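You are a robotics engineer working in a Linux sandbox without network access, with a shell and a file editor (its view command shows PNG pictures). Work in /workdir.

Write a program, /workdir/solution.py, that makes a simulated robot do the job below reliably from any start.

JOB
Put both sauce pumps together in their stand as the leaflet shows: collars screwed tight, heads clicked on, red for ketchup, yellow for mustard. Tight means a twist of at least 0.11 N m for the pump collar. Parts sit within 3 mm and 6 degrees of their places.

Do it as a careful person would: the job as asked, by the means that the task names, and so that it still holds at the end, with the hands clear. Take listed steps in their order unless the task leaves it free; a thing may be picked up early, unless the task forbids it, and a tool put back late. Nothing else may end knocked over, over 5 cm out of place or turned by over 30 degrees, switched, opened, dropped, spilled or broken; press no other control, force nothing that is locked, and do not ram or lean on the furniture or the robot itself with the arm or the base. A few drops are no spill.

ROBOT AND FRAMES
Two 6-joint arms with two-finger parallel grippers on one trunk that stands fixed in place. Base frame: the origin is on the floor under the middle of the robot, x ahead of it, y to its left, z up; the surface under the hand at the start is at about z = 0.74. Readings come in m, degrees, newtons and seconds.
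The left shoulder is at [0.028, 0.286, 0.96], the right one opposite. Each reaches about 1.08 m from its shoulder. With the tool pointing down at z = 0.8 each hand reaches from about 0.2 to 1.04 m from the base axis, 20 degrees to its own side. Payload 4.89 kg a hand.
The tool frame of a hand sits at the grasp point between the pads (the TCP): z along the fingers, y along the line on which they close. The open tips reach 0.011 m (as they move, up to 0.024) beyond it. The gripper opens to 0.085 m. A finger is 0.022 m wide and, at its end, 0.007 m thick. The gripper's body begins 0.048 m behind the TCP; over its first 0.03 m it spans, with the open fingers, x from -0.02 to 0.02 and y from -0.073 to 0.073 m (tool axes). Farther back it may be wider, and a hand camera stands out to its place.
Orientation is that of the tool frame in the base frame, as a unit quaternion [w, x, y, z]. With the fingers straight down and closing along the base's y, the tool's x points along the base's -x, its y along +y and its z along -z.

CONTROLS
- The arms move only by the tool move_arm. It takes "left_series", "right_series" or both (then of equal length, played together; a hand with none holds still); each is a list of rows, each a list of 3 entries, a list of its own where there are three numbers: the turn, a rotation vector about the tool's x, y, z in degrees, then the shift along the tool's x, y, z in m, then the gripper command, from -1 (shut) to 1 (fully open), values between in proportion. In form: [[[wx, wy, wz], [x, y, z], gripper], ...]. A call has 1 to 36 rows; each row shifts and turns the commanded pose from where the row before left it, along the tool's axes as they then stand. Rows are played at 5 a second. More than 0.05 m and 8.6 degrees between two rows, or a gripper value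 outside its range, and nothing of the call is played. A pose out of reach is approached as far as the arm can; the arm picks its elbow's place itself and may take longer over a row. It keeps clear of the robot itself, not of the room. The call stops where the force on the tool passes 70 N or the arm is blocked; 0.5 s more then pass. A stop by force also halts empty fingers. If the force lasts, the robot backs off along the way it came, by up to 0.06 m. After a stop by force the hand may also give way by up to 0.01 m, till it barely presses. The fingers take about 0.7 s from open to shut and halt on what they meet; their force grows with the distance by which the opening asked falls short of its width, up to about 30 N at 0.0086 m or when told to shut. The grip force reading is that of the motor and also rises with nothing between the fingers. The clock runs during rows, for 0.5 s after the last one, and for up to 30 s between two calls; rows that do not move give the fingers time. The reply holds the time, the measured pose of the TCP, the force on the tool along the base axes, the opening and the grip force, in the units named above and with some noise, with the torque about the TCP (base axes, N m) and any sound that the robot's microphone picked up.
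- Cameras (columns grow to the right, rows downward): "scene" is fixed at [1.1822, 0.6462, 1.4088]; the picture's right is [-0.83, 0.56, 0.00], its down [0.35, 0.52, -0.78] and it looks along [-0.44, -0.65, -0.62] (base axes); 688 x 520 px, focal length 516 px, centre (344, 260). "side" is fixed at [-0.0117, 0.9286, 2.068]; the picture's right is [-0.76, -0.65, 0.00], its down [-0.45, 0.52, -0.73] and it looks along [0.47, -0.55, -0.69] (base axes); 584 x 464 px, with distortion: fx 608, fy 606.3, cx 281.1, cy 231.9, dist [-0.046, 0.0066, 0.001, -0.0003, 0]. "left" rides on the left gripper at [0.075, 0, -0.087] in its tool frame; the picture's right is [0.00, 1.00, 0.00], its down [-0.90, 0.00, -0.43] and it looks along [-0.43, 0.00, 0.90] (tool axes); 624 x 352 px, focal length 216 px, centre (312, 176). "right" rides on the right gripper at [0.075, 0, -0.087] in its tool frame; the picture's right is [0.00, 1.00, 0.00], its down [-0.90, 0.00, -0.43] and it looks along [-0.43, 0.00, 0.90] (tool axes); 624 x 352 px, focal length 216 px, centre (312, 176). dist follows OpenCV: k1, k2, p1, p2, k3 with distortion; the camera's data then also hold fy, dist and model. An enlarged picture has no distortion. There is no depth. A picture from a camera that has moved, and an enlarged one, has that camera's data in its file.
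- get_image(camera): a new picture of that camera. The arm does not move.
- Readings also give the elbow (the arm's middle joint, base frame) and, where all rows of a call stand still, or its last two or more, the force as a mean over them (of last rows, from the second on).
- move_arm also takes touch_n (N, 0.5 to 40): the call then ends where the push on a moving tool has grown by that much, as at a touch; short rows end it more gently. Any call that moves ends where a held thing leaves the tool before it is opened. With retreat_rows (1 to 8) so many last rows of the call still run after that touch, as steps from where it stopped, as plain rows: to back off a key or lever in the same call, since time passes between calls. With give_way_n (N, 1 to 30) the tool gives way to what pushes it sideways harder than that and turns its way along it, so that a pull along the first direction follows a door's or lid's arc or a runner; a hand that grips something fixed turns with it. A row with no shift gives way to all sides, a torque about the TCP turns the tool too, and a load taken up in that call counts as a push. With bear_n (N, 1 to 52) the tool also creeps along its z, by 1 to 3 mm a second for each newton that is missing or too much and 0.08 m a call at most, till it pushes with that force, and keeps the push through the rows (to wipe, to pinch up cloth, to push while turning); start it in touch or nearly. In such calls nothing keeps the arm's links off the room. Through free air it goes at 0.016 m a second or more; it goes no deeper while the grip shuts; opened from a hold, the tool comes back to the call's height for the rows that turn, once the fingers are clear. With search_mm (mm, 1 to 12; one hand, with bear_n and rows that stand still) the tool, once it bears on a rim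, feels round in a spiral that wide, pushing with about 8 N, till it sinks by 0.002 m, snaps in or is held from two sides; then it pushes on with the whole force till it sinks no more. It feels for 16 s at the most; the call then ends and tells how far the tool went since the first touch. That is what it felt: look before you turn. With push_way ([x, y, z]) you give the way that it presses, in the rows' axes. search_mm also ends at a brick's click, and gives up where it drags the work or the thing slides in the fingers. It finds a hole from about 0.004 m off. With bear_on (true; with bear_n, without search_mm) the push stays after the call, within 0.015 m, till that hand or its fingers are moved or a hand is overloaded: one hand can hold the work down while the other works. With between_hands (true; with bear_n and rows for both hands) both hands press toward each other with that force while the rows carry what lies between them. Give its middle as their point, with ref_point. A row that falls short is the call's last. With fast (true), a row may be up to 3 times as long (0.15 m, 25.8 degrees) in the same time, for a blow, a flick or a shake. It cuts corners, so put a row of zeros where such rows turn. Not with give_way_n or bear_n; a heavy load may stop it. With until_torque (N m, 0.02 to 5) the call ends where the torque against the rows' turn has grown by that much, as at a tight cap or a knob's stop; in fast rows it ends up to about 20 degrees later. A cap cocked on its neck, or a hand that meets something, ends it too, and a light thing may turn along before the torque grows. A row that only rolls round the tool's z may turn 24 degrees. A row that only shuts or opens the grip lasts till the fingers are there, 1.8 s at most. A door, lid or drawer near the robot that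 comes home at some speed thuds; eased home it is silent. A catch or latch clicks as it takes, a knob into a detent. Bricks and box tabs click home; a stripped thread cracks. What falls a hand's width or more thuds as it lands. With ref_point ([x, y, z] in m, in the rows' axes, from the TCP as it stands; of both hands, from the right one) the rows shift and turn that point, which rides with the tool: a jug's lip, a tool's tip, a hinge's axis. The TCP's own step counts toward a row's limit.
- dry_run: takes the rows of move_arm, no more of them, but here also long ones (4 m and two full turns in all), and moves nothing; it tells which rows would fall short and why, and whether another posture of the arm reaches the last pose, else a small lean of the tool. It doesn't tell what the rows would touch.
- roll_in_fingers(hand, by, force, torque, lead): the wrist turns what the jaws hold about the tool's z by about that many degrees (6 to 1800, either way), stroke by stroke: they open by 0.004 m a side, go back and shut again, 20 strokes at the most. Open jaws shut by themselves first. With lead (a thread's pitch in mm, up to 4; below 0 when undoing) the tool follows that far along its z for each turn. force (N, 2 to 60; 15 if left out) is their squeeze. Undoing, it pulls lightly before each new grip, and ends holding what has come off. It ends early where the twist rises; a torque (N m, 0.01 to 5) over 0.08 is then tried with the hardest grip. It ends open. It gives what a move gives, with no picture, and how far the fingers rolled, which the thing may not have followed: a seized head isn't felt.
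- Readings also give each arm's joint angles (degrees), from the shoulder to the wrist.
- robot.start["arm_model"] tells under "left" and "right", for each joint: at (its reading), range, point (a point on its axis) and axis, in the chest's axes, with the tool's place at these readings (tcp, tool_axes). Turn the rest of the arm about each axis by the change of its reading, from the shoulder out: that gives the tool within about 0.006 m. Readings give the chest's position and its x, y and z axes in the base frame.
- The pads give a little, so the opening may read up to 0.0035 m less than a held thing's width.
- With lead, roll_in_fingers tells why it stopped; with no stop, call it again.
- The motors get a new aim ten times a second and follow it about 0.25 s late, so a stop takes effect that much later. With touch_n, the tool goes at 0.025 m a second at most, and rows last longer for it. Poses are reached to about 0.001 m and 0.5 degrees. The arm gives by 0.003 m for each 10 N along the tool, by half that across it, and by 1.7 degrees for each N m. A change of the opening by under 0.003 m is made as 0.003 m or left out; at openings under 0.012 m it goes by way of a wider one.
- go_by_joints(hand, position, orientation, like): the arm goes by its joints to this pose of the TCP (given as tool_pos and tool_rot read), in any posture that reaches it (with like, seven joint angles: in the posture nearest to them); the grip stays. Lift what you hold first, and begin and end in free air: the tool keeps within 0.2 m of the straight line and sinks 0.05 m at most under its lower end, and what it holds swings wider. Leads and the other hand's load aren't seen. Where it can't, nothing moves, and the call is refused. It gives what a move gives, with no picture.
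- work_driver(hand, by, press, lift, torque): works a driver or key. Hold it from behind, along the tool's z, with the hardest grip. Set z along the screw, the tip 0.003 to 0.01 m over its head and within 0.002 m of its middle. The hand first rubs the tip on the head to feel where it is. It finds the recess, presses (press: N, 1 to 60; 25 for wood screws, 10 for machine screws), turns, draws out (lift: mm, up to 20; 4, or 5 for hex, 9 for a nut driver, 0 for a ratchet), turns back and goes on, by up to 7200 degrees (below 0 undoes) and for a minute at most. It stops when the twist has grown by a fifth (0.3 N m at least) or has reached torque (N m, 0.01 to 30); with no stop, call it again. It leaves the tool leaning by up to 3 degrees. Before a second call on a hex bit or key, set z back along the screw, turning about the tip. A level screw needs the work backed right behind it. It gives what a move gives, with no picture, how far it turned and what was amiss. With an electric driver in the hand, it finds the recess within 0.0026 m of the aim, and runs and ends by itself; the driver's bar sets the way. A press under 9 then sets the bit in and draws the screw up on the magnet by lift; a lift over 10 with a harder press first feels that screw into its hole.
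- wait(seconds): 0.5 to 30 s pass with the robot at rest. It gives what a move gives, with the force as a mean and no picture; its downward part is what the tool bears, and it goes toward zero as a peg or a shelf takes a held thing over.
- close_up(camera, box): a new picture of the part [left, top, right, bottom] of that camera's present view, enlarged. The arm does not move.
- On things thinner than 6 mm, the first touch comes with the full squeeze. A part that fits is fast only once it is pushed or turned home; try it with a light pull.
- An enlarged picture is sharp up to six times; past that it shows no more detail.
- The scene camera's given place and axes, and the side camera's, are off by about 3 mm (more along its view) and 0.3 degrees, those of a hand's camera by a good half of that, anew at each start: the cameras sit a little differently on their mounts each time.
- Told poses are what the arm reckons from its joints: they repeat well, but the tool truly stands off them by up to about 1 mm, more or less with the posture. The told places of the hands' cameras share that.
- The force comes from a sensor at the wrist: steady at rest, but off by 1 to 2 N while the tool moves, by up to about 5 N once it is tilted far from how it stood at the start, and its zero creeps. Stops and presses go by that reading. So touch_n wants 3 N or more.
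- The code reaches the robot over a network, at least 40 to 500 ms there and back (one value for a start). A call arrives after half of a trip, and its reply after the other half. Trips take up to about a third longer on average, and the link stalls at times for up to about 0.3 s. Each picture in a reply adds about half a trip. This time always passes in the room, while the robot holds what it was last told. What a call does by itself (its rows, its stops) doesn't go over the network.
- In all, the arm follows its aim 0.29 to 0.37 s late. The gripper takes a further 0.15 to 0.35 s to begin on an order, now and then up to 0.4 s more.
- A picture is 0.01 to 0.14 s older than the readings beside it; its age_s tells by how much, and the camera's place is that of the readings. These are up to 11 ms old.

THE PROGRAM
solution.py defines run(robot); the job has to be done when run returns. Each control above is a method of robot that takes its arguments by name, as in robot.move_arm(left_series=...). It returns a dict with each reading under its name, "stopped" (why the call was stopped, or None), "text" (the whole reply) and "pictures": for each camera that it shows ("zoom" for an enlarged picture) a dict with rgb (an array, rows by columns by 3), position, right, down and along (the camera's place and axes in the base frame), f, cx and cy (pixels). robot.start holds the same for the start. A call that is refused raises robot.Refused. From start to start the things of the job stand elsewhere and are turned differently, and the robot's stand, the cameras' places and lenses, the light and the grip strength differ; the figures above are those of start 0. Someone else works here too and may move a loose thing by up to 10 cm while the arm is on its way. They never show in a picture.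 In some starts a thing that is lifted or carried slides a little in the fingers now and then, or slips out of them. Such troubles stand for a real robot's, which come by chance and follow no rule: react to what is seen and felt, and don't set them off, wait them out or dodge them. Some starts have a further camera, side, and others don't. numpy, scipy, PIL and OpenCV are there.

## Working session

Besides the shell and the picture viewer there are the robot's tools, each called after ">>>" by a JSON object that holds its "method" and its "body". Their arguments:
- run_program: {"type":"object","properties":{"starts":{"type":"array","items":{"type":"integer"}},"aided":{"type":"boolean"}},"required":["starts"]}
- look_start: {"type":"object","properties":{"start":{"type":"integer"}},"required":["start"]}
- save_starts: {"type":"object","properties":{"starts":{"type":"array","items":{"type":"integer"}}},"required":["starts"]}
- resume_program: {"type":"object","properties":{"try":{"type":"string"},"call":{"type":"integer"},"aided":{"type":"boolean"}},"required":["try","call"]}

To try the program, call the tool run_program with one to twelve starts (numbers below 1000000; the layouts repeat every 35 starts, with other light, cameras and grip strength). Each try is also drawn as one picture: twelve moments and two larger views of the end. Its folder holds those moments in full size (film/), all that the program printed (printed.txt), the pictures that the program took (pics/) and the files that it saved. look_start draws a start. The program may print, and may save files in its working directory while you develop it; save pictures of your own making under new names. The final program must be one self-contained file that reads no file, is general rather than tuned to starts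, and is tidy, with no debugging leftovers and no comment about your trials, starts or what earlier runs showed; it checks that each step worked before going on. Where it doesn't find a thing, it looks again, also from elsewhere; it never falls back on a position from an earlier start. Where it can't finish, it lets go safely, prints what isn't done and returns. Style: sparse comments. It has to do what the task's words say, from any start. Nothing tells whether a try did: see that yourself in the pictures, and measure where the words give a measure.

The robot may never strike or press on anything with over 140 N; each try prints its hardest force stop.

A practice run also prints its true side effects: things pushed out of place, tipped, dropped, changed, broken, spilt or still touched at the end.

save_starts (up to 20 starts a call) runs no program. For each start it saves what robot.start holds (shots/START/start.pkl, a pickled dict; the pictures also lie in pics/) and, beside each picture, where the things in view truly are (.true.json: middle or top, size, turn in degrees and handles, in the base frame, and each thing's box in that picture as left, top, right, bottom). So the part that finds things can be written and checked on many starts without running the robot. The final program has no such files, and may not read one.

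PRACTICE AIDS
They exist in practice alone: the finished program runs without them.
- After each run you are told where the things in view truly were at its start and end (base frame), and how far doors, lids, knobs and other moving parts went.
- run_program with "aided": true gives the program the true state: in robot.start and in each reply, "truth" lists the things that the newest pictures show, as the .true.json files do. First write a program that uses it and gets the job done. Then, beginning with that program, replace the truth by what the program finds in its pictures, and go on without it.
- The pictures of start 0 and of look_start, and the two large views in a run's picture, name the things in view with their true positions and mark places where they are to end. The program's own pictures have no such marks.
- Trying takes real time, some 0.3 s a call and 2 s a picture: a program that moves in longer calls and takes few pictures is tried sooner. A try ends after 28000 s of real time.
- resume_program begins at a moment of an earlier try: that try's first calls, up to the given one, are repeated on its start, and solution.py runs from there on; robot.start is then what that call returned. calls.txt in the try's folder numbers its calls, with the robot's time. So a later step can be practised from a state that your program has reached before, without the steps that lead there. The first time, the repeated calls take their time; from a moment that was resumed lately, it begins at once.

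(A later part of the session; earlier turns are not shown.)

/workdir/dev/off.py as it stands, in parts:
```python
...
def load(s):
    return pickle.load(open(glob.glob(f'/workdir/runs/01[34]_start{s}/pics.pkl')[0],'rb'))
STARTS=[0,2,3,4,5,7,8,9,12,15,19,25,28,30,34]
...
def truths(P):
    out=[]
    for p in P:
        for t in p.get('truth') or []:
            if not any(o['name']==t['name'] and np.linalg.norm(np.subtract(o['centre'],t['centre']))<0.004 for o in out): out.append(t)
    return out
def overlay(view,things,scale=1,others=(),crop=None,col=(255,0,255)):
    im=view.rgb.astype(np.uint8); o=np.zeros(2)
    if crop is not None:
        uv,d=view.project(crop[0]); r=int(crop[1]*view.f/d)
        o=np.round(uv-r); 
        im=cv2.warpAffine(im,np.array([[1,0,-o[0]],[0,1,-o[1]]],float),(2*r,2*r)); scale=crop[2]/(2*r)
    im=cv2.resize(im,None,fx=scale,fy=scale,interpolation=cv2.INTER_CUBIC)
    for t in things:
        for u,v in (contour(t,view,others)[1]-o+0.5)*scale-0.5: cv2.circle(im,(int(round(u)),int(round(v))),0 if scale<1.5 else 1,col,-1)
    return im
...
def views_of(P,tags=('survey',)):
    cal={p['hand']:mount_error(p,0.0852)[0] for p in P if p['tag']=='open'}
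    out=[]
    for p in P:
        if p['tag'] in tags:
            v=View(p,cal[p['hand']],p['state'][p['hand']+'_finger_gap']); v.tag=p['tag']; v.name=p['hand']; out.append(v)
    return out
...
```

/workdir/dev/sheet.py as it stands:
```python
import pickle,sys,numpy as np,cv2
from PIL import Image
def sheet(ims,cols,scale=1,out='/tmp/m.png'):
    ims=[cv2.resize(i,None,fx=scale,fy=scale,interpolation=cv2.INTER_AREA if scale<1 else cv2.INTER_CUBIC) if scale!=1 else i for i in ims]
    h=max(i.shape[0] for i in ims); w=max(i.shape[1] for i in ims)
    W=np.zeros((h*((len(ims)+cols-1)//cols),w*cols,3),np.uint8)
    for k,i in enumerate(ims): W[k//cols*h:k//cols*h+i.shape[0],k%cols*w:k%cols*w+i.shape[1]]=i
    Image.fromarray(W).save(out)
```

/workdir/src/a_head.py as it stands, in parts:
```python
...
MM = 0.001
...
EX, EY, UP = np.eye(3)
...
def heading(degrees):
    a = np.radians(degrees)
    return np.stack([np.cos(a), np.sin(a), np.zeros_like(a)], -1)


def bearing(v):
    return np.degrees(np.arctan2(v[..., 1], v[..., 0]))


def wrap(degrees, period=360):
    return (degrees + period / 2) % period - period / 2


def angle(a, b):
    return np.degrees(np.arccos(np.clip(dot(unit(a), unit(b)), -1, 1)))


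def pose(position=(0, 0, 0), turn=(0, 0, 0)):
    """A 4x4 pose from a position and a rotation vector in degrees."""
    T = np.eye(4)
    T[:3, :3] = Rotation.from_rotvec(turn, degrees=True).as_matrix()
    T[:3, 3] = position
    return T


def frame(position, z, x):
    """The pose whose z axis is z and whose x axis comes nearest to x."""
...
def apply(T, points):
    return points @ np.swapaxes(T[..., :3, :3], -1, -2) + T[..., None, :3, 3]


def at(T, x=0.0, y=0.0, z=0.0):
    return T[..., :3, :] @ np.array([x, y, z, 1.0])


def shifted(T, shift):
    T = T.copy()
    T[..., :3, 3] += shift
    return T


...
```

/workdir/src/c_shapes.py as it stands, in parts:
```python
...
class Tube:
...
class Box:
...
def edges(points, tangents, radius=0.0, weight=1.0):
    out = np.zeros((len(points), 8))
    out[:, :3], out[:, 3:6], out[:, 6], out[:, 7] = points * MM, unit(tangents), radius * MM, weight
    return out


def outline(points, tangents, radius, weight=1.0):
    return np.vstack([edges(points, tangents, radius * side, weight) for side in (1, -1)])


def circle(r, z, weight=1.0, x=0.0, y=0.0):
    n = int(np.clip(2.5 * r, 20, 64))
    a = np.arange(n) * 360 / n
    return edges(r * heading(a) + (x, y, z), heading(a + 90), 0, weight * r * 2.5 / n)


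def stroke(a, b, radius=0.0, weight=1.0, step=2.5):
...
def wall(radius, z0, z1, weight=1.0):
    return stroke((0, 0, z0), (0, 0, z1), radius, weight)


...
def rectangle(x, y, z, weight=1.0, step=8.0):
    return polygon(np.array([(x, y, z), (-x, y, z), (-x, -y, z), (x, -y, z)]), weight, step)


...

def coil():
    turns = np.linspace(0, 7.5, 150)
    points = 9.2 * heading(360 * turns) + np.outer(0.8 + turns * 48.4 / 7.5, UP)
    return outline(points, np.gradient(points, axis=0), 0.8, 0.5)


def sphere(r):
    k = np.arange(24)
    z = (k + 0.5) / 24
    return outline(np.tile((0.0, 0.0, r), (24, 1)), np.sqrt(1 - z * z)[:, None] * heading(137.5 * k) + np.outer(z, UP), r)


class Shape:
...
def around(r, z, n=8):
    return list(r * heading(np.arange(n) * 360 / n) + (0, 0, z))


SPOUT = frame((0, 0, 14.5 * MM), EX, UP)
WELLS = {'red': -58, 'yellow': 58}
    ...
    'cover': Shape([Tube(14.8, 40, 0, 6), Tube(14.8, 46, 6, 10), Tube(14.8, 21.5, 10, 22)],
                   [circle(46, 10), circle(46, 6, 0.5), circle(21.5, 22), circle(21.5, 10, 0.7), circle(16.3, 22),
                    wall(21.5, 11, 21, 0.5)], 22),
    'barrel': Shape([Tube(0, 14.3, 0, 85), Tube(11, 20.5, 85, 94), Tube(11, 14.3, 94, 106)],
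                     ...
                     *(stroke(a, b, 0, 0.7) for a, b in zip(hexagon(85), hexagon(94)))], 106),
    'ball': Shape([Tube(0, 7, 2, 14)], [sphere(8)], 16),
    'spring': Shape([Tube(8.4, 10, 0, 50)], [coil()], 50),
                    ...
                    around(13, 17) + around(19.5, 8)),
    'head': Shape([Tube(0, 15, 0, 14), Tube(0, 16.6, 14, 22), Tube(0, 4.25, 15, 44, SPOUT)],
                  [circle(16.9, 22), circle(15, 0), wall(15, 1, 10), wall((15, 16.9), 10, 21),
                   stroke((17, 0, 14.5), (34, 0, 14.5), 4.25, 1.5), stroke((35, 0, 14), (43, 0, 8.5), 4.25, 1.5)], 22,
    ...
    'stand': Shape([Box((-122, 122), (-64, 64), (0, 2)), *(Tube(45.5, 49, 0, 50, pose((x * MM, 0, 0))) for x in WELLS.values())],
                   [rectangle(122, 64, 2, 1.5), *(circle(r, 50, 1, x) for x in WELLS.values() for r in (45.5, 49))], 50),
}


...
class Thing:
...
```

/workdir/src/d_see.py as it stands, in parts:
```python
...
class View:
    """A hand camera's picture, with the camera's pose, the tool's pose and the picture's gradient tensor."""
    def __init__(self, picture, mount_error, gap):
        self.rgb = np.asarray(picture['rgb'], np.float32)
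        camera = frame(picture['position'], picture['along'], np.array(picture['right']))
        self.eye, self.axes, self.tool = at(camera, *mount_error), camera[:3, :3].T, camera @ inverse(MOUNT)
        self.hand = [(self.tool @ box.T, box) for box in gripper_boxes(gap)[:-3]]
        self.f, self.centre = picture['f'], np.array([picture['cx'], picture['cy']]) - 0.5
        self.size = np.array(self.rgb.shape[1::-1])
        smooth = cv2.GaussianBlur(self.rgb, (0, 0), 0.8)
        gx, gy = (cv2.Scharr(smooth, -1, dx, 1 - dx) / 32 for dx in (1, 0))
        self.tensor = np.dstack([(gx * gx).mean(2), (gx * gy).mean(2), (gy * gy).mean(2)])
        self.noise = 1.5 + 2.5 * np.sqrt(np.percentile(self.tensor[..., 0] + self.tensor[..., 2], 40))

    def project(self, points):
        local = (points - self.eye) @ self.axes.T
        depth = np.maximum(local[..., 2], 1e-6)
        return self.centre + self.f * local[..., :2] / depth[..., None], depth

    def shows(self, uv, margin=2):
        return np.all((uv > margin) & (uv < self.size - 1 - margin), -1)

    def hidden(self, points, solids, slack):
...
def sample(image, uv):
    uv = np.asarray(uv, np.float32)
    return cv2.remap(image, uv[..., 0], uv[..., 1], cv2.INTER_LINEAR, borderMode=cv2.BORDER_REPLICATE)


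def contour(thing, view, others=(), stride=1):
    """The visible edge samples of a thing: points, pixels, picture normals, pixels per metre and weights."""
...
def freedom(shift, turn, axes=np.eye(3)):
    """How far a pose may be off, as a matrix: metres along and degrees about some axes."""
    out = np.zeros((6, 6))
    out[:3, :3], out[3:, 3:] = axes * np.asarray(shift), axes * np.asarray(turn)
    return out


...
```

View /tmp/m.png

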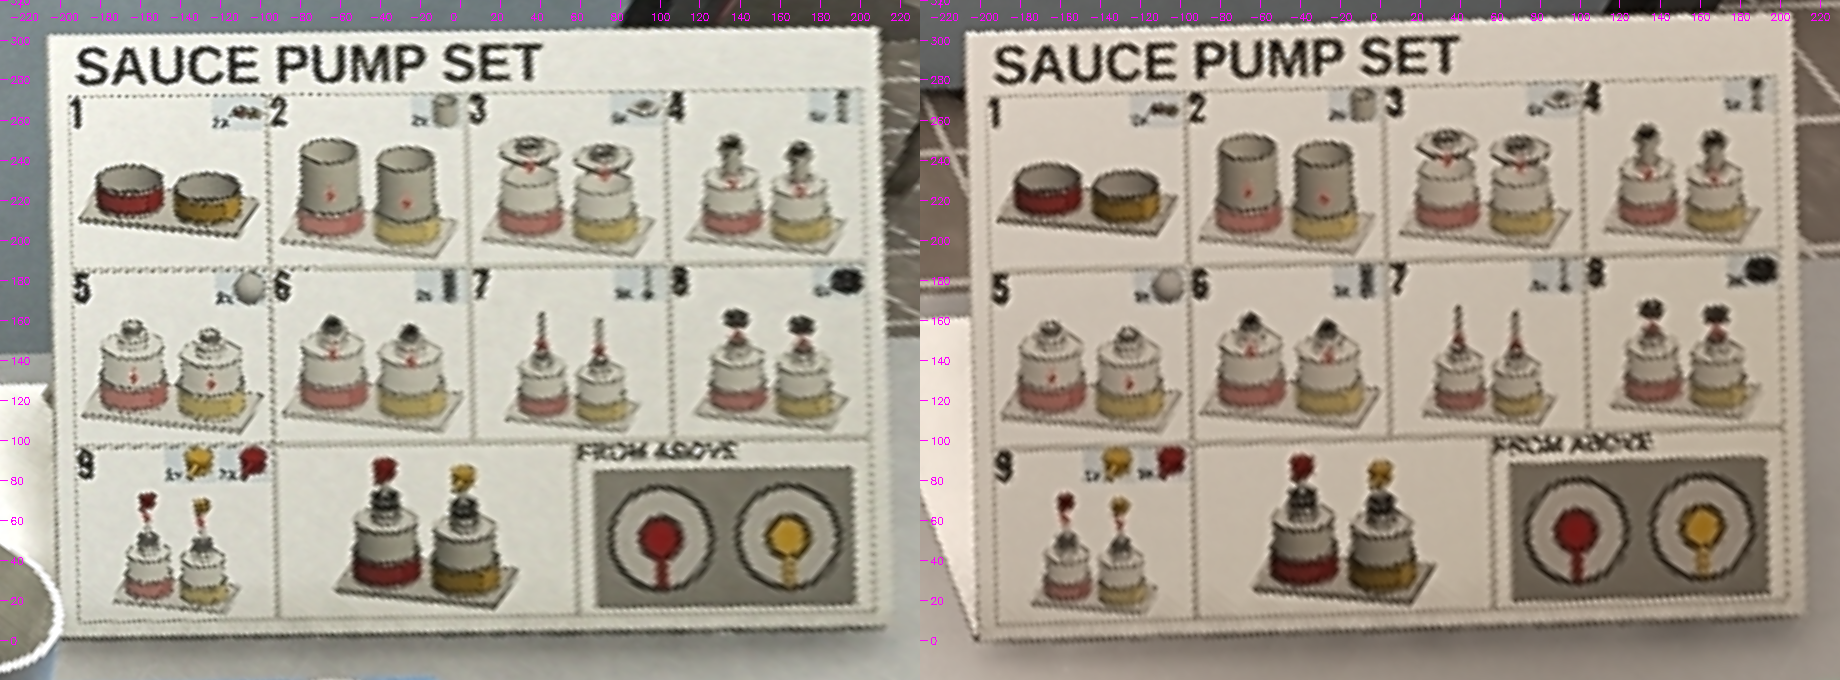

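```bash
cd /workdir; python3 - <<'EOF'
s=open('src/c_shapes.py').read()
s=s.replace("[circle(46, 10), circle(46, 6, 0.5), circle(21.5, 22), circle(21.5, 10, 0.7), circle(16.3, 22),\n                    wall(21.5, 11, 21, 0.5)]","[circle(45.85, 10), circle(45.9, 6.4, 0.5), circle(21.4, 22), circle(21.5, 10.4, 0.7),\n                    circle(16.5, 22), wall(21.45, 11, 21, 0.5)]")
s=s.replace("SPOUT = frame(",'''def board(side):
    rings = [(-20.5, -69.5, 11.5, 14.7, 16), (-20.5, 0.5, 12, 15.3, 23), (-20.5, 75.5, 16, 19.3, 26), (-95.5, -74.5, 4.5, 8, 15)]
    solids = [Tube(inner, outer, 8, top, pose((x * MM, side * y * MM, 0))) for x, y, inner, outer, top in rings]
    rims = [circle(r, top, 1, x, side * y) for x, y, inner, outer, top in rings for r in (inner, outer)]
    return Shape([Box((-139.5, 139.5), (-121.5, 121.5), (0, 8)), *solids], [rectangle(139.5, 121.5, 8, 2), *rims], 8,
                 around(100, 8, 12))


def leaflet():
    page = pose(turn=(0, 30, 0))
    lines = [((0, -w, h), (0, w, h)) for w, h in ((208, 0), (198, 10), (198, 99))]
    lines += [((0, y, 0), (0, y, 150)) for y in (-208, 208)] + [((0, -193, h), (0, -63, h)) for h in (18, 88)]
    lines += [((0, y, 18), (0, y, 88)) for y in (-193, -63)]
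    return Shape([Box((0, 100), (-215, 215), (0, 310), page)], [stroke(*apply(page, np.array(l)), step=8) for l in lines], 0)


SPOUT = frame(''')
s=s.replace("""for r in (45.5, 49))], 50),
}""","""for r in (45.5, 49))], 50),
    'left board': board(1), 'right board': board(-1), 'leaflet': leaflet(),
}""")
open('src/c_shapes.py','w').write(s)
EOF
cat > src/e_find.py <<'EOF'
# ---------------------------------------------------------------- finding things on the table

def rests(tilt, steps, spins=1):
    """Orientations with the axis at a tilt, for all ways round."""
    return [pose(turn=UP * 360 * k / steps) @ pose(turn=EY * tilt) @ pose(turn=UP * 360 * j / spins)
            for k in range(steps) for j in range(spins)]


BOARD_TOP = TABLE + 0.008
RESTS = {
    'left board': rests(0, 120), 'right board': rests(0, 120), 'stand': rests(0, 120)[:60], 'leaflet': rests(0, 180),
    'jar': rests(0, 1) + rests(9, 10), 'cover': rests(0, 1) + rests(6, 8),
    'barrel': rests(0, 24)[:4] + rests(86, 48, 4)[::2], 'ball': rests(0, 1),
    'spring': rests(0, 3) + rests(90, 36, 4)[:72], 'plunger': rests(0, 1) + rests(95, 60),
    'collar': rests(0, 1) + rests(18, 8), 'head': rests(0, 24) + rests(20, 6, 16) + rests(82, 18, 6),
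}
FLAT = ('left board', 'right board', 'stand', 'leaflet')


def lowest(thing):
    rows = thing.shape.edges
    upward = (rows[:, 3:6] @ thing.T[:3, :3].T)[:, 2]
    return (apply(thing.T, rows[:, :3])[:, 2] - np.abs(rows[:, 6]) * np.sqrt(1 - np.minimum(upward ** 2, 1))).min()


def solids_of(things):
    return [solid for thing in things for solid in thing.solids()]


def distance(points, solids, limit=0.03):
    """Signed distance from points to the nearest solid; what is beyond the limit counts as the limit."""
    flat = points.reshape(-1, 3)
    out = np.full(len(flat), limit)
    low, high = flat.min(0), flat.max(0)
    for T, solid in solids:
        if np.linalg.norm(T[:3, 3] - np.clip(T[:3, 3], low, high)) < solid.reach + limit:
            local = (flat - T[:3, 3]) @ T[:3, :3]
            near = np.flatnonzero(np.einsum('ij,ij->i', local, local) < (solid.reach + limit) ** 2)
            out[near] = np.minimum(out[near], solid.distance(local[near]))
    return out.reshape(points.shape[:-1])


def colours(points, views, others):
    """The colours in which points on a surface show in the views."""
    found = [np.zeros((0, 3))]
    for view in views:
        uv = view.project(points)[0]
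        keep = view.shows(uv) & ~view.hidden(points, others, 0.001) & ~view.hidden(points, view.hand, -0.001)
        if keep.any():
            found.append(sample(view.rgb, uv[None, keep])[0])
    return np.vstack(found)


def shares(rgb):
    """Which part of these colours is red, yellow, blue, green and dark."""
    if not len(rgb):
        return dict.fromkeys(('red', 'yellow', 'blue', 'green', 'dark'), 0.0)
    hue, saturation, value = cv2.cvtColor(np.float32(rgb[None]), cv2.COLOR_RGB2HSV)[0].T
    vivid = saturation * value > 12 + 0.2 * value
    out = {name: np.mean(vivid & (np.abs(wrap(hue - middle)) < width))
           for name, middle, width in (('red', 357, 22), ('yellow', 48, 22), ('blue', 212, 28), ('green', 145, 32))}
    return {**out, 'dark': np.mean(~vivid & (value < 130))}


def judge(thing, views, others):
    """The edge score, lowered where the colour is wrong or little of the thing was seen."""
    score = thing.score * thing.seen / (thing.seen + 0.15)
    if len(thing.shape.marks):
        share = shares(colours(apply(thing.T, thing.shape.marks), views, others + thing.solids()))
        if thing.kind in ('collar', 'plunger'):
            score *= min(1, 0.4 + share['dark'])
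        else:
            thing.colour = max(('red', 'yellow') if thing.kind == 'head' else ('blue', 'green'), key=share.get)
            score *= min(1, 2 * share[thing.colour])
    return score


class Search:
    """Casts the picture edges of all views onto level planes, where edges that lie in a plane add up."""
    CELL, RISE, PAD = 0.002, 0.004, 130

    def __init__(self, views, low, high):
        self.views, self.low = views, np.array(low)
        self.cells = np.ceil((np.array(high) - low) / self.CELL).astype(int)
        self.rays = [self.edge_rays(view) for view in views]
        self.planes = {}
        above = {'rgb': np.zeros((400, 400, 3)), 'position': UP * 10, 'along': -UP, 'right': EX, 'f': 4000, 'cx': 200, 'cy': 200}
        self.above = View(above, np.zeros(3), 0.085)
        self.above.hand = []

    @staticmethod
    def edge_rays(view):
        xx, xy, yy = np.moveaxis(view.tensor, -1, 0)
        turn, energy = 0.5 * np.arctan2(2 * xy, xx - yy), np.hypot(2 * xy, xx - yy)
        normal = np.dstack([np.cos(turn), np.sin(turn)])
        uv = np.dstack(np.meshgrid(*map(np.arange, view.size))).astype(np.float32)
        strength = energy / (energy + view.noise ** 2 + 0.1 * cv2.dilate(energy, np.ones((7, 7))))
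        keep = (energy >= sample(energy, uv + normal)) & (energy > sample(energy, uv - normal)) & (strength > 0.35)
        rays = np.c_[(uv[keep] - view.centre) / view.f, np.ones(keep.sum())] @ view.axes
        across = np.cross(rays, np.c_[-normal[keep][:, 1], normal[keep][:, 0]] @ view.axes[:2])
        rays = rays / -np.minimum(rays[:, 2:], -0.2)
        weight = strength[keep] * np.exp(2j * np.arctan2(across[:, 1], across[:, 0])) / view.f
        keep = ~view.hidden(view.eye + rays * (view.eye[2] - TABLE), view.hand, -0.002)
        return rays[keep], weight[keep]

    def explain(self, thing):
        """Takes the edges of a known thing out of the search."""
        solids = thing.solids()[1 if 'board' in thing.kind or thing.kind == 'stand' else 0:]
        for i, (view, (rays, weight)) in enumerate(zip(self.views, self.rays)):
            keep = ~view.hidden(view.eye + rays * (view.eye[2] - TABLE), solids, -0.0012)
            self.rays[i] = rays[keep], weight[keep]
        self.planes = {}

    def plane(self, level):
        if level not in self.planes:
            size = self.cells + 2 * self.PAD
            field, cover = np.zeros(size.prod(), complex), np.zeros(size, np.float32)
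            for view, (rays, weight) in zip(self.views, self.rays):
                drop = view.eye[2] - TABLE - level * self.RISE
                cell = np.rint(((view.eye + rays * drop)[:, :2] - self.low) / self.CELL).astype(int) + self.PAD
                keep = np.all((cell >= 0) & (cell < size), 1)
                np.add.at(field, cell[keep] @ (size[1], 1), weight[keep] * drop / self.CELL)
                corners = np.c_[(np.array([(0, 0), (1, 0), (1, 1), (0, 1)]) * view.size - view.centre) / view.f, np.ones(4)] @ view.axes
                corners = ((view.eye + corners * drop / -np.minimum(corners[:, 2:], -0.2))[:, :2] - self.low) / self.CELL
                cover += cv2.fillConvexPoly(np.zeros(size, np.uint8), np.int32(corners[:, ::-1] + self.PAD), 1)
            field = cv2.GaussianBlur(np.float32(np.dstack([field.real, field.imag]).reshape(*size, 2)), (0, 0), 0.75)
            field *= (2 / (cover + 0.7))[..., None]
            field *= 100 / np.maximum(np.hypot(field[..., 0], field[..., 1]), 1)[..., None]
            turns = np.arange(8) * np.pi / 4
            self.planes[level] = [np.int8(field[..., 0] * np.cos(a) + field[..., 1] * np.sin(a)) for a in turns]
        return self.planes[level]

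    def match(self, thing):
        """The coarse score of a thing, as it is posed over the origin, for every cell."""
        points, _, _, across, weight = contour(thing, self.above)
        cells = np.rint(points[:, :2] / self.CELL).astype(int) + self.PAD
        levels = np.rint((points[:, 2] - TABLE) / self.RISE).astype(int)
        turns = np.rint(bearing(across) / 22.5).astype(int) % 8
        total = np.zeros(self.cells, np.int16)
        picks = np.searchsorted(np.cumsum(weight), (np.arange(64) + 0.5) / 64 * weight.sum())
        for k in picks:
            (i, j), (n, m) = cells[k], self.cells
            total += self.plane(levels[k])[turns[k]][i:i + n, j:j + m]
        return total

    def guesses(self, kind, count):
        """The most likely poses of a kind of thing, for each way in which it may rest."""
        families = {}
        for turn in RESTS[kind]:
            thing = Thing(kind, turn)
            thing.T = shifted(turn, -thing.middle * (1, 1, 0) - UP * (0 if kind in FLAT else lowest(thing)))
            tilt = round(angle(thing.axis, UP))
            for floor in (TABLE,) if kind in FLAT or 0 < tilt < 45 else (TABLE, BOARD_TOP):
                T = shifted(thing.T, UP * floor)
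                total = self.match(Thing(kind, T))
                best, which, poses = families.setdefault(tilt, (total.copy(), np.zeros(self.cells, np.int16), []))
                which[total > best] = len(poses)
                np.maximum(best, total, out=best)
                poses.append(T)
        out = []
        for best, which, poses in families.values():
            peaks = np.argwhere((best == cv2.dilate(best, np.ones((7, 7)))) & (best > 640))
            for i, j in peaks[np.argsort(-best[tuple(peaks.T)])[:count]]:
                thing = Thing(kind, shifted(poses[which[i, j]], (*(self.low + self.CELL * np.array([i, j])), 0)))
                thing.coarse = best[i, j] / 6400
                out.append(thing)
        return out

    def find(self, kind, count, known, least=0.2):
        """Up to so many things of a kind that keep out of the known ones and of each other."""
        others, found = solids_of(known), []
        guesses = self.guesses(kind, count + (1 if kind in FLAT else 3))
        for thing in guesses:
            spread = freedom((0.003, 0.003, 0.001), (0, 0, 2)) if kind in FLAT else freedom(0.002, (5, 5, 5))
            fit(thing, self.views, spread, others, tries=100, stride=2, rounds=2)
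            thing.score = judge(thing, self.views, others)
        self.tried = guesses
        for thing in sorted(guesses, key=lambda t: -t.score):
            body = apply(thing.T, thing.shape.edges[:, :3])
            apart = all(np.linalg.norm(thing.middle - t.middle) > 0.016 for t in found)
            inside = np.mean(distance(body, others + solids_of(found)) < -0.002)
            if len(found) < count and thing.score > least and apart and inside < 0.1:
                found.append(thing)
        for thing in found:
            self.explain(thing)
        return found


EOF
cat > /tmp/t7.py <<'EOF'
exec(open('/workdir/dev/off.py').read())
S=[int(a) for a in sys.argv[1:]] or STARTS
for s in S:
    P=load(s); TR=[x for x in map(from_truth,truths(P)) if x]; V=views_of(P); t0=time.time()
    se=Search(V,(0.44,-0.64),(1.12,0.64)); known=[]; msg=[]
    for kind,n in (('left board',1),('right board',1),('stand',1),('leaflet',1),('jar',2),('cover',2),('head',2),('barrel',2),('collar',2),('plunger',2),('spring',2),('ball',2)):
        t1=time.time(); F=se.find(kind,n,known); known+=F; m=f'{kind[:7]:7s} {time.time()-t1:.1f}s'
        for t in F:
            c=t.middle if kind!='head' else at(t.T,0.0155,0,0.011)
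            tr=[x for x in TR if x[0]==kind]
            x=min(tr,key=lambda x:np.linalg.norm(x[1]-c)) if tr else None
            if x and (np.linalg.norm(x[1]-c)<0.1 or kind!='head'): m+=f' | {t.coarse:.2f} {t.score:.2f} e={(c-x[1])*1000} tilt {angle(t.axis,UP):.0f}/{x[2]}'
            else: m+=f' | {t.coarse:.2f} {t.score:.2f} {c*1000} yaw {bearing(t.T[:3,0]):.0f} tilt {angle(t.axis,UP):.0f} {t.colour}'
        rest=[t for t in se.tried if all(np.linalg.norm(t.middle-f.middle)>0.03 for f in F)]
        if rest: b=max(rest,key=lambda t:t.score); m+=f' || next {b.coarse:.2f} {b.score:.2f}'
        msg.append(m)
    print('START',s,round(time.time()-t0,1)); print('\n'.join(msg))
    pickle.dump([(t.kind,t.T,t.colour) for t in known],open(f'/tmp/found{s}.pkl','wb'))
EOF
OMP_NUM_THREADS=1 python3 /tmp/t7.py 0 8 30
```

```text
START 0 13.8
left bo 0.9s | 0.65 0.46 [844.41 234.55 743.32] yaw -0 tilt 0 blue || next 0.56 0.37
right b 0.9s | 0.69 0.53 [ 846.74 -335.28  743.62] yaw 0 tilt 0 green || next 0.37 0.24
stand   0.5s | 0.79 0.37 e=[ 0.65 -0.45  0.  ] tilt 0/0 || next 0.43 0.19
leaflet 1.3s | 0.48 0.35 [1019.05 -117.57  740.03] yaw 3 tilt 0 None
jar     0.9s | 0.58 0.65 e=[ 1.43 -0.57  1.62] tilt 1/0 | 0.55 0.50 e=[-1.04 -0.57  1.04] tilt 1/0 || next 0.19 0.15
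cover   0.7s | 0.51 0.57 e=[ 1.62 -0.74 -0.5 ] tilt 0/0 | 0.53 0.57 e=[-0.66 -0.16 -1.01] tilt 1/0 || next 0.20 0.15
head    2.8s | 0.65 0.52 e=[ 0.89  0.59 -0.52] tilt 2/0 || next 0.43 0.39
barrel  2.0s | 0.56 0.42 e=[ 1.34 -0.4   0.59] tilt 0/0 | 0.47 0.40 e=[-0.77 -0.1  -0.09] tilt 0/0 || next 0.30 0.24
collar  0.8s | 0.55 0.51 e=[ 1.37 -0.56  0.48] tilt 0/0 | 0.53 0.41 e=[-0.53  0.38 -0.06] tilt 19/18 || next 0.30 0.10
plunger 1.2s | 0.49 0.53 e=[ 1.07 -0.54  0.46] tilt 95/95 | 0.36 0.34 e=[-0.56 -0.58  0.06] tilt 1/0 || next 0.22 0.19
spring  1.3s | 0.39 0.23 e=[-1.04  0.65 -0.08] tilt 0/0 || next 0.41 0.20
ball    0.2s | 0.57 0.51 e=[ 1.68 -0.81  0.58] tilt 0/131 | 0.42 0.31 e=[-1.3  -0.59  0.44] tilt 0/0 || next 0.34 0.29
START 8 12.6
left bo 0.8s | 0.61 0.53 [795.41 334.38 742.44] yaw -0 tilt 0 blue || next 0.54 0.38
right b 1.0s | 0.74 0.51 [ 794.52 -235.99  743.97] yaw 0 tilt 0 green || next 0.37 0.23
stand   0.3s | 0.73 0.32 e=[-0.21  0.12  0.19] tilt 0/0 || next 0.42 0.17
leaflet 1.0s | 0.58 0.40 [966.63  43.75 739.69] yaw 3 tilt 0 None
jar     0.9s | 0.56 0.56 e=[-0.56 -1.06  0.24] tilt 9/9 | 0.56 0.52 e=[ 0.37 -0.44  0.13] tilt 1/0 || next 0.23 0.14
cover   0.8s | 0.50 0.56 e=[ 0.29 -0.29 -1.28] tilt 0/0 | 0.53 0.54 e=[-0.82 -1.44  0.04] tilt 0/0 || next 0.21 0.14
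head    2.6s | 0.57 0.66 [ 648.38 -281.59  760.06] yaw -177 tilt 2 yellow || next 0.30 0.18
barrel  1.6s | 0.35 0.47 e=[-0.25 -0.2  -1.8 ] tilt 85/87 | 0.50 0.43 e=[-1.01 -2.4   0.55] tilt 0/0 || next 0.34 0.18
collar  0.7s | 0.56 0.47 e=[ 0.33 -0.08 -0.32] tilt 1/0 | 0.47 0.46 e=[-0.77 -1.49  1.66] tilt 1/0 || next 0.20 0.10
plunger 1.1s | 0.38 0.41 e=[ 0.32 -0.1  -0.57] tilt 0/0 | 0.36 0.41 e=[-0.85 -1.88  0.25] tilt 0/0 || next 0.36 0.22
spring  1.3s | 0.41 0.21 e=[ -1.13 -12.27   0.05] tilt 89/90 || next 0.45 0.19
ball    0.2s | 0.48 0.34 e=[-1.46 -1.67  0.09] tilt 0/0 | 0.44 0.32 e=[-0.36 -0.78  0.05] tilt 0/0 || next 0.29 0.22
START 30 11.6
left bo 0.7s | 0.61 0.46 [ 753.44 -233.6   743.35] yaw -180 tilt 0 blue || next 0.47 0.32
right b 0.6s | 0.61 0.47 [755.65 335.44 742.57] yaw 180 tilt 0 green || next 0.34 0.30
stand   0.3s | 0.71 0.32 e=[-0.35  0.54 -0.15] tilt 0/0 || next 0.40 0.21
leaflet 1.0s | 0.45 0.33 [570.15  38.94 740.45] yaw 180 tilt 0 None
jar     0.6s | 0.66 0.65 e=[1.03 0.92 0.23] tilt 0/0 | 0.57 0.58 e=[-1.21  1.01  0.39] tilt 1/0 || next 0.21 0.12
cover   0.7s | 0.61 0.58 e=[-1.25  1.03 -1.07] tilt 0/0 | 0.65 0.46 e=[ 0.91  1.39 -4.38] tilt 1/0 || next 0.17 0.15
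head    2.0s | 0.65 0.51 e=[-0.58  0.56 -0.97] tilt 1/0 || next 0.54 0.60
barrel  1.5s | 0.53 0.46 e=[-0.94  1.06 -0.78] tilt 0/0 | 0.60 0.40 e=[ 1.43  1.52 -1.75] tilt 0/0 || next 0.31 0.26
collar  0.6s | 0.50 0.53 e=[-1.17  1.03 -0.31] tilt 0/0 | 0.56 0.49 e=[ 0.93  1.45 -0.37] tilt 19/18 || next 0.24 0.11
plunger 1.4s | 0.56 0.56 e=[-0.46  1.71 -0.73] tilt 96/95 | 0.39 0.32 e=[ 1.05  1.65 -0.05] tilt 93/95 || next 0.27 0.19
spring  1.6s | 0.48 0.25 e=[-1.17  0.56 -0.3 ] tilt 1/0 || next 0.31 0.19
ball    0.2s | 0.38 0.30 e=[-1.52  1.58 -0.22] tilt 0/0 | 0.38 0.27 e=[-172.4  -386.55   -7.81] tilt 0/0 || next 0.36 0.27
```

```bash
cd /workdir; ls runs/005_start0/*.pkl | xargs -n1 basename | tr '\n' ' '; cat > /tmp/t8.py <<'EOF'
exec(open('/workdir/dev/off.py').read())
F=pickle.load(open('/tmp/found0.pkl','rb'))
ims=[]
for f in sorted(glob.glob('runs/005_start0/*.pkl')):
    n=os.path.basename(f)[:-4]
    if not any(k in n for k in sys.argv[1:]): continue
    p=pickle.load(open(f,'rb'))
    if 'rgb' not in p: continue
    v=View(p,np.zeros(3),0.085)
    c=[Thing(k,T) for k,T,_ in F if k in n]
    if 'spring' in n and n.startswith('rtop'): c=[Thing('spring',shifted(frame((0.666,-0.456,0.75),heading(79+90),UP),-0.025*heading(169)))]
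    if not c: continue
    t=min(c,key=lambda t:np.linalg.norm(v.project(t.middle)[0]-v.size/2))
    best=None
    for k in range(6 if 'spring' in n else 1):
        u=fit(Thing(t.kind,t.T@pose(turn=UP*60*k)),[v],freedom(0.003,(2,2,20) if 'spring' in n else 2),tries=1500)
        if best is None or u.score>best.score: best=u
    print(n,best.score)
    ims.append(overlay(v,[best],crop=(best.middle,0.034 if t.kind!='ball' else 0.016,460)))
sheet(ims,4)
EOF
python3 /tmp/t8.py spring ball head collar
```

```text
obl_ball.pkl obl_barrel.pkl obl_collar.pkl obl_cover.pkl obl_head.pkl obl_jar.pkl obl_plunger.pkl obl_spring.pkl obl_stand.pkl obl_stand2.pkl rtop_ball.pkl rtop_barrel.pkl rtop_collar.pkl rtop_cover.pkl rtop_plunger.pkl rtop_spring.pkl top_ball.pkl top_barrel.pkl top_collar.pkl top_cover.pkl top_head.pkl top_jar.pkl top_plunger.pkl top_spring.pkl top_stand.pkl top_stand2.pkl obl_ball 0.505650520324707
obl_collar 0.47277504205703735
obl_head 0.6380641460418701
obl_spring 0.30012425780296326
rtop_ball 0.763698160648346
rtop_collar 0.5384970307350159
rtop_spring 0.2937088906764984
top_ball 0.571782648563385
top_collar 0.4109642505645752
top_head 0.7799561023712158
top_spring 0.4064970314502716
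```

View /tmp/m.png

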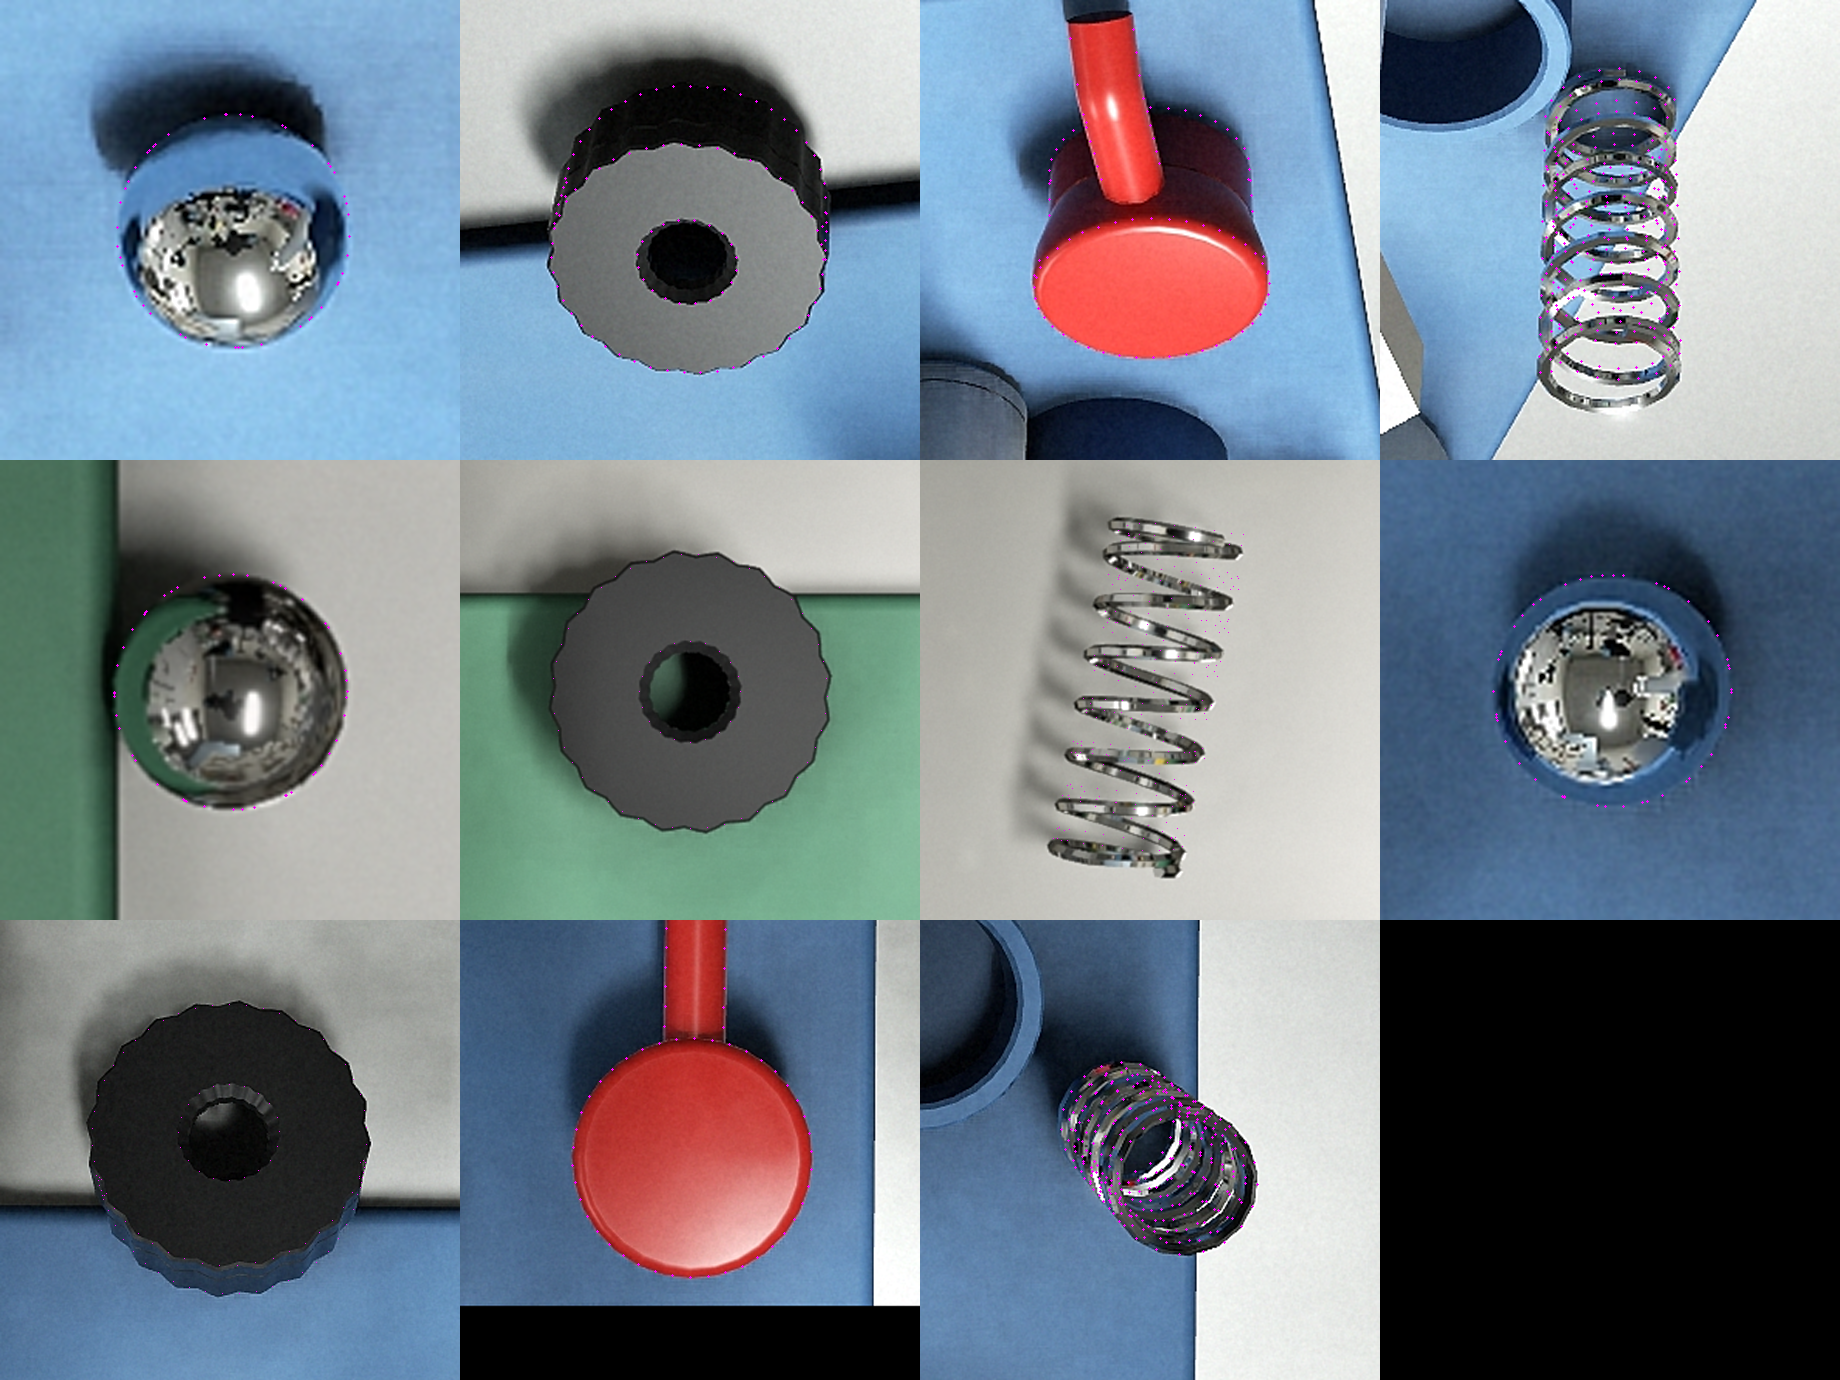

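```bash
cd /workdir; python3 - <<'EOF'
s=open('src/c_shapes.py').read()
s=s.replace('''    turns = np.linspace(0, 7.5, 150)
    points = 9.2 * heading(360 * turns) + np.outer(0.8 + turns * 48.4 / 7.5, UP)
    return outline(points, np.gradient(points, axis=0), 0.8, 0.5)''','''    turns = np.linspace(0, 8, 153)
    points = 9.15 * heading(HANDED * 360 * turns) + np.outer(np.interp(turns, (0, 0.9, 7.1, 8), (0.8, 2, 48, 49.2)), UP)
    return outline(points, np.gradient(points, axis=0), 0.85, 0.5)''')
s=s.replace("def coil():","HANDED = int(os.environ.get('HANDED', 1))\ndef coil():")
s=s.replace("[sphere(8)], 16)","[sphere(8), circle(5.8, 11, 2)], 16)")
s=s.replace("[circle(16.9, 22), circle(15, 0), wall(15, 1, 10), wall((15, 16.9), 10, 21),","[outline(15.4 * heading(np.arange(40) * 9) + (0, 0, 20.5), heading(np.arange(40) * 9 + 90), 1.5),\n                   circle(15, 0), wall(15, 1, 10), wall((15, 16.9), 10, 20),")
s=s.replace("Tube(0, 16.6, 14, 22)","Tube(0, 16.9, 14, 22)")
open('src/c_shapes.py','w').write(s)
s=open('/tmp/t8.py').read()
s=s.replace("for k in range(6 if","for k in range(12 if").replace("UP*60*k","UP*30*k").replace("(2,2,20)","(3,3,15)")
open('/tmp/t8.py','w').write(s)
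s=open('dev/off.py').read()
s=s.replace("0 if scale<1.5 else 1","0 if scale<1.2 else 1")
open('dev/off.py','w').write(s)
EOF
HANDED=-1 python3 /tmp/t8.py spring; python3 /tmp/t8.py spring ball head
```

```text
obl_spring 0.3600606322288513
rtop_spring 0.3816168010234833
top_spring 0.4105510115623474
obl_ball 0.4322250783443451
obl_head 0.5617173314094543
obl_spring 0.4913020730018616
rtop_ball 0.6286697387695312
rtop_spring 0.5347358584403992
top_ball 0.532494068145752
top_head 0.7805225253105164
top_spring 0.42284366488456726
```

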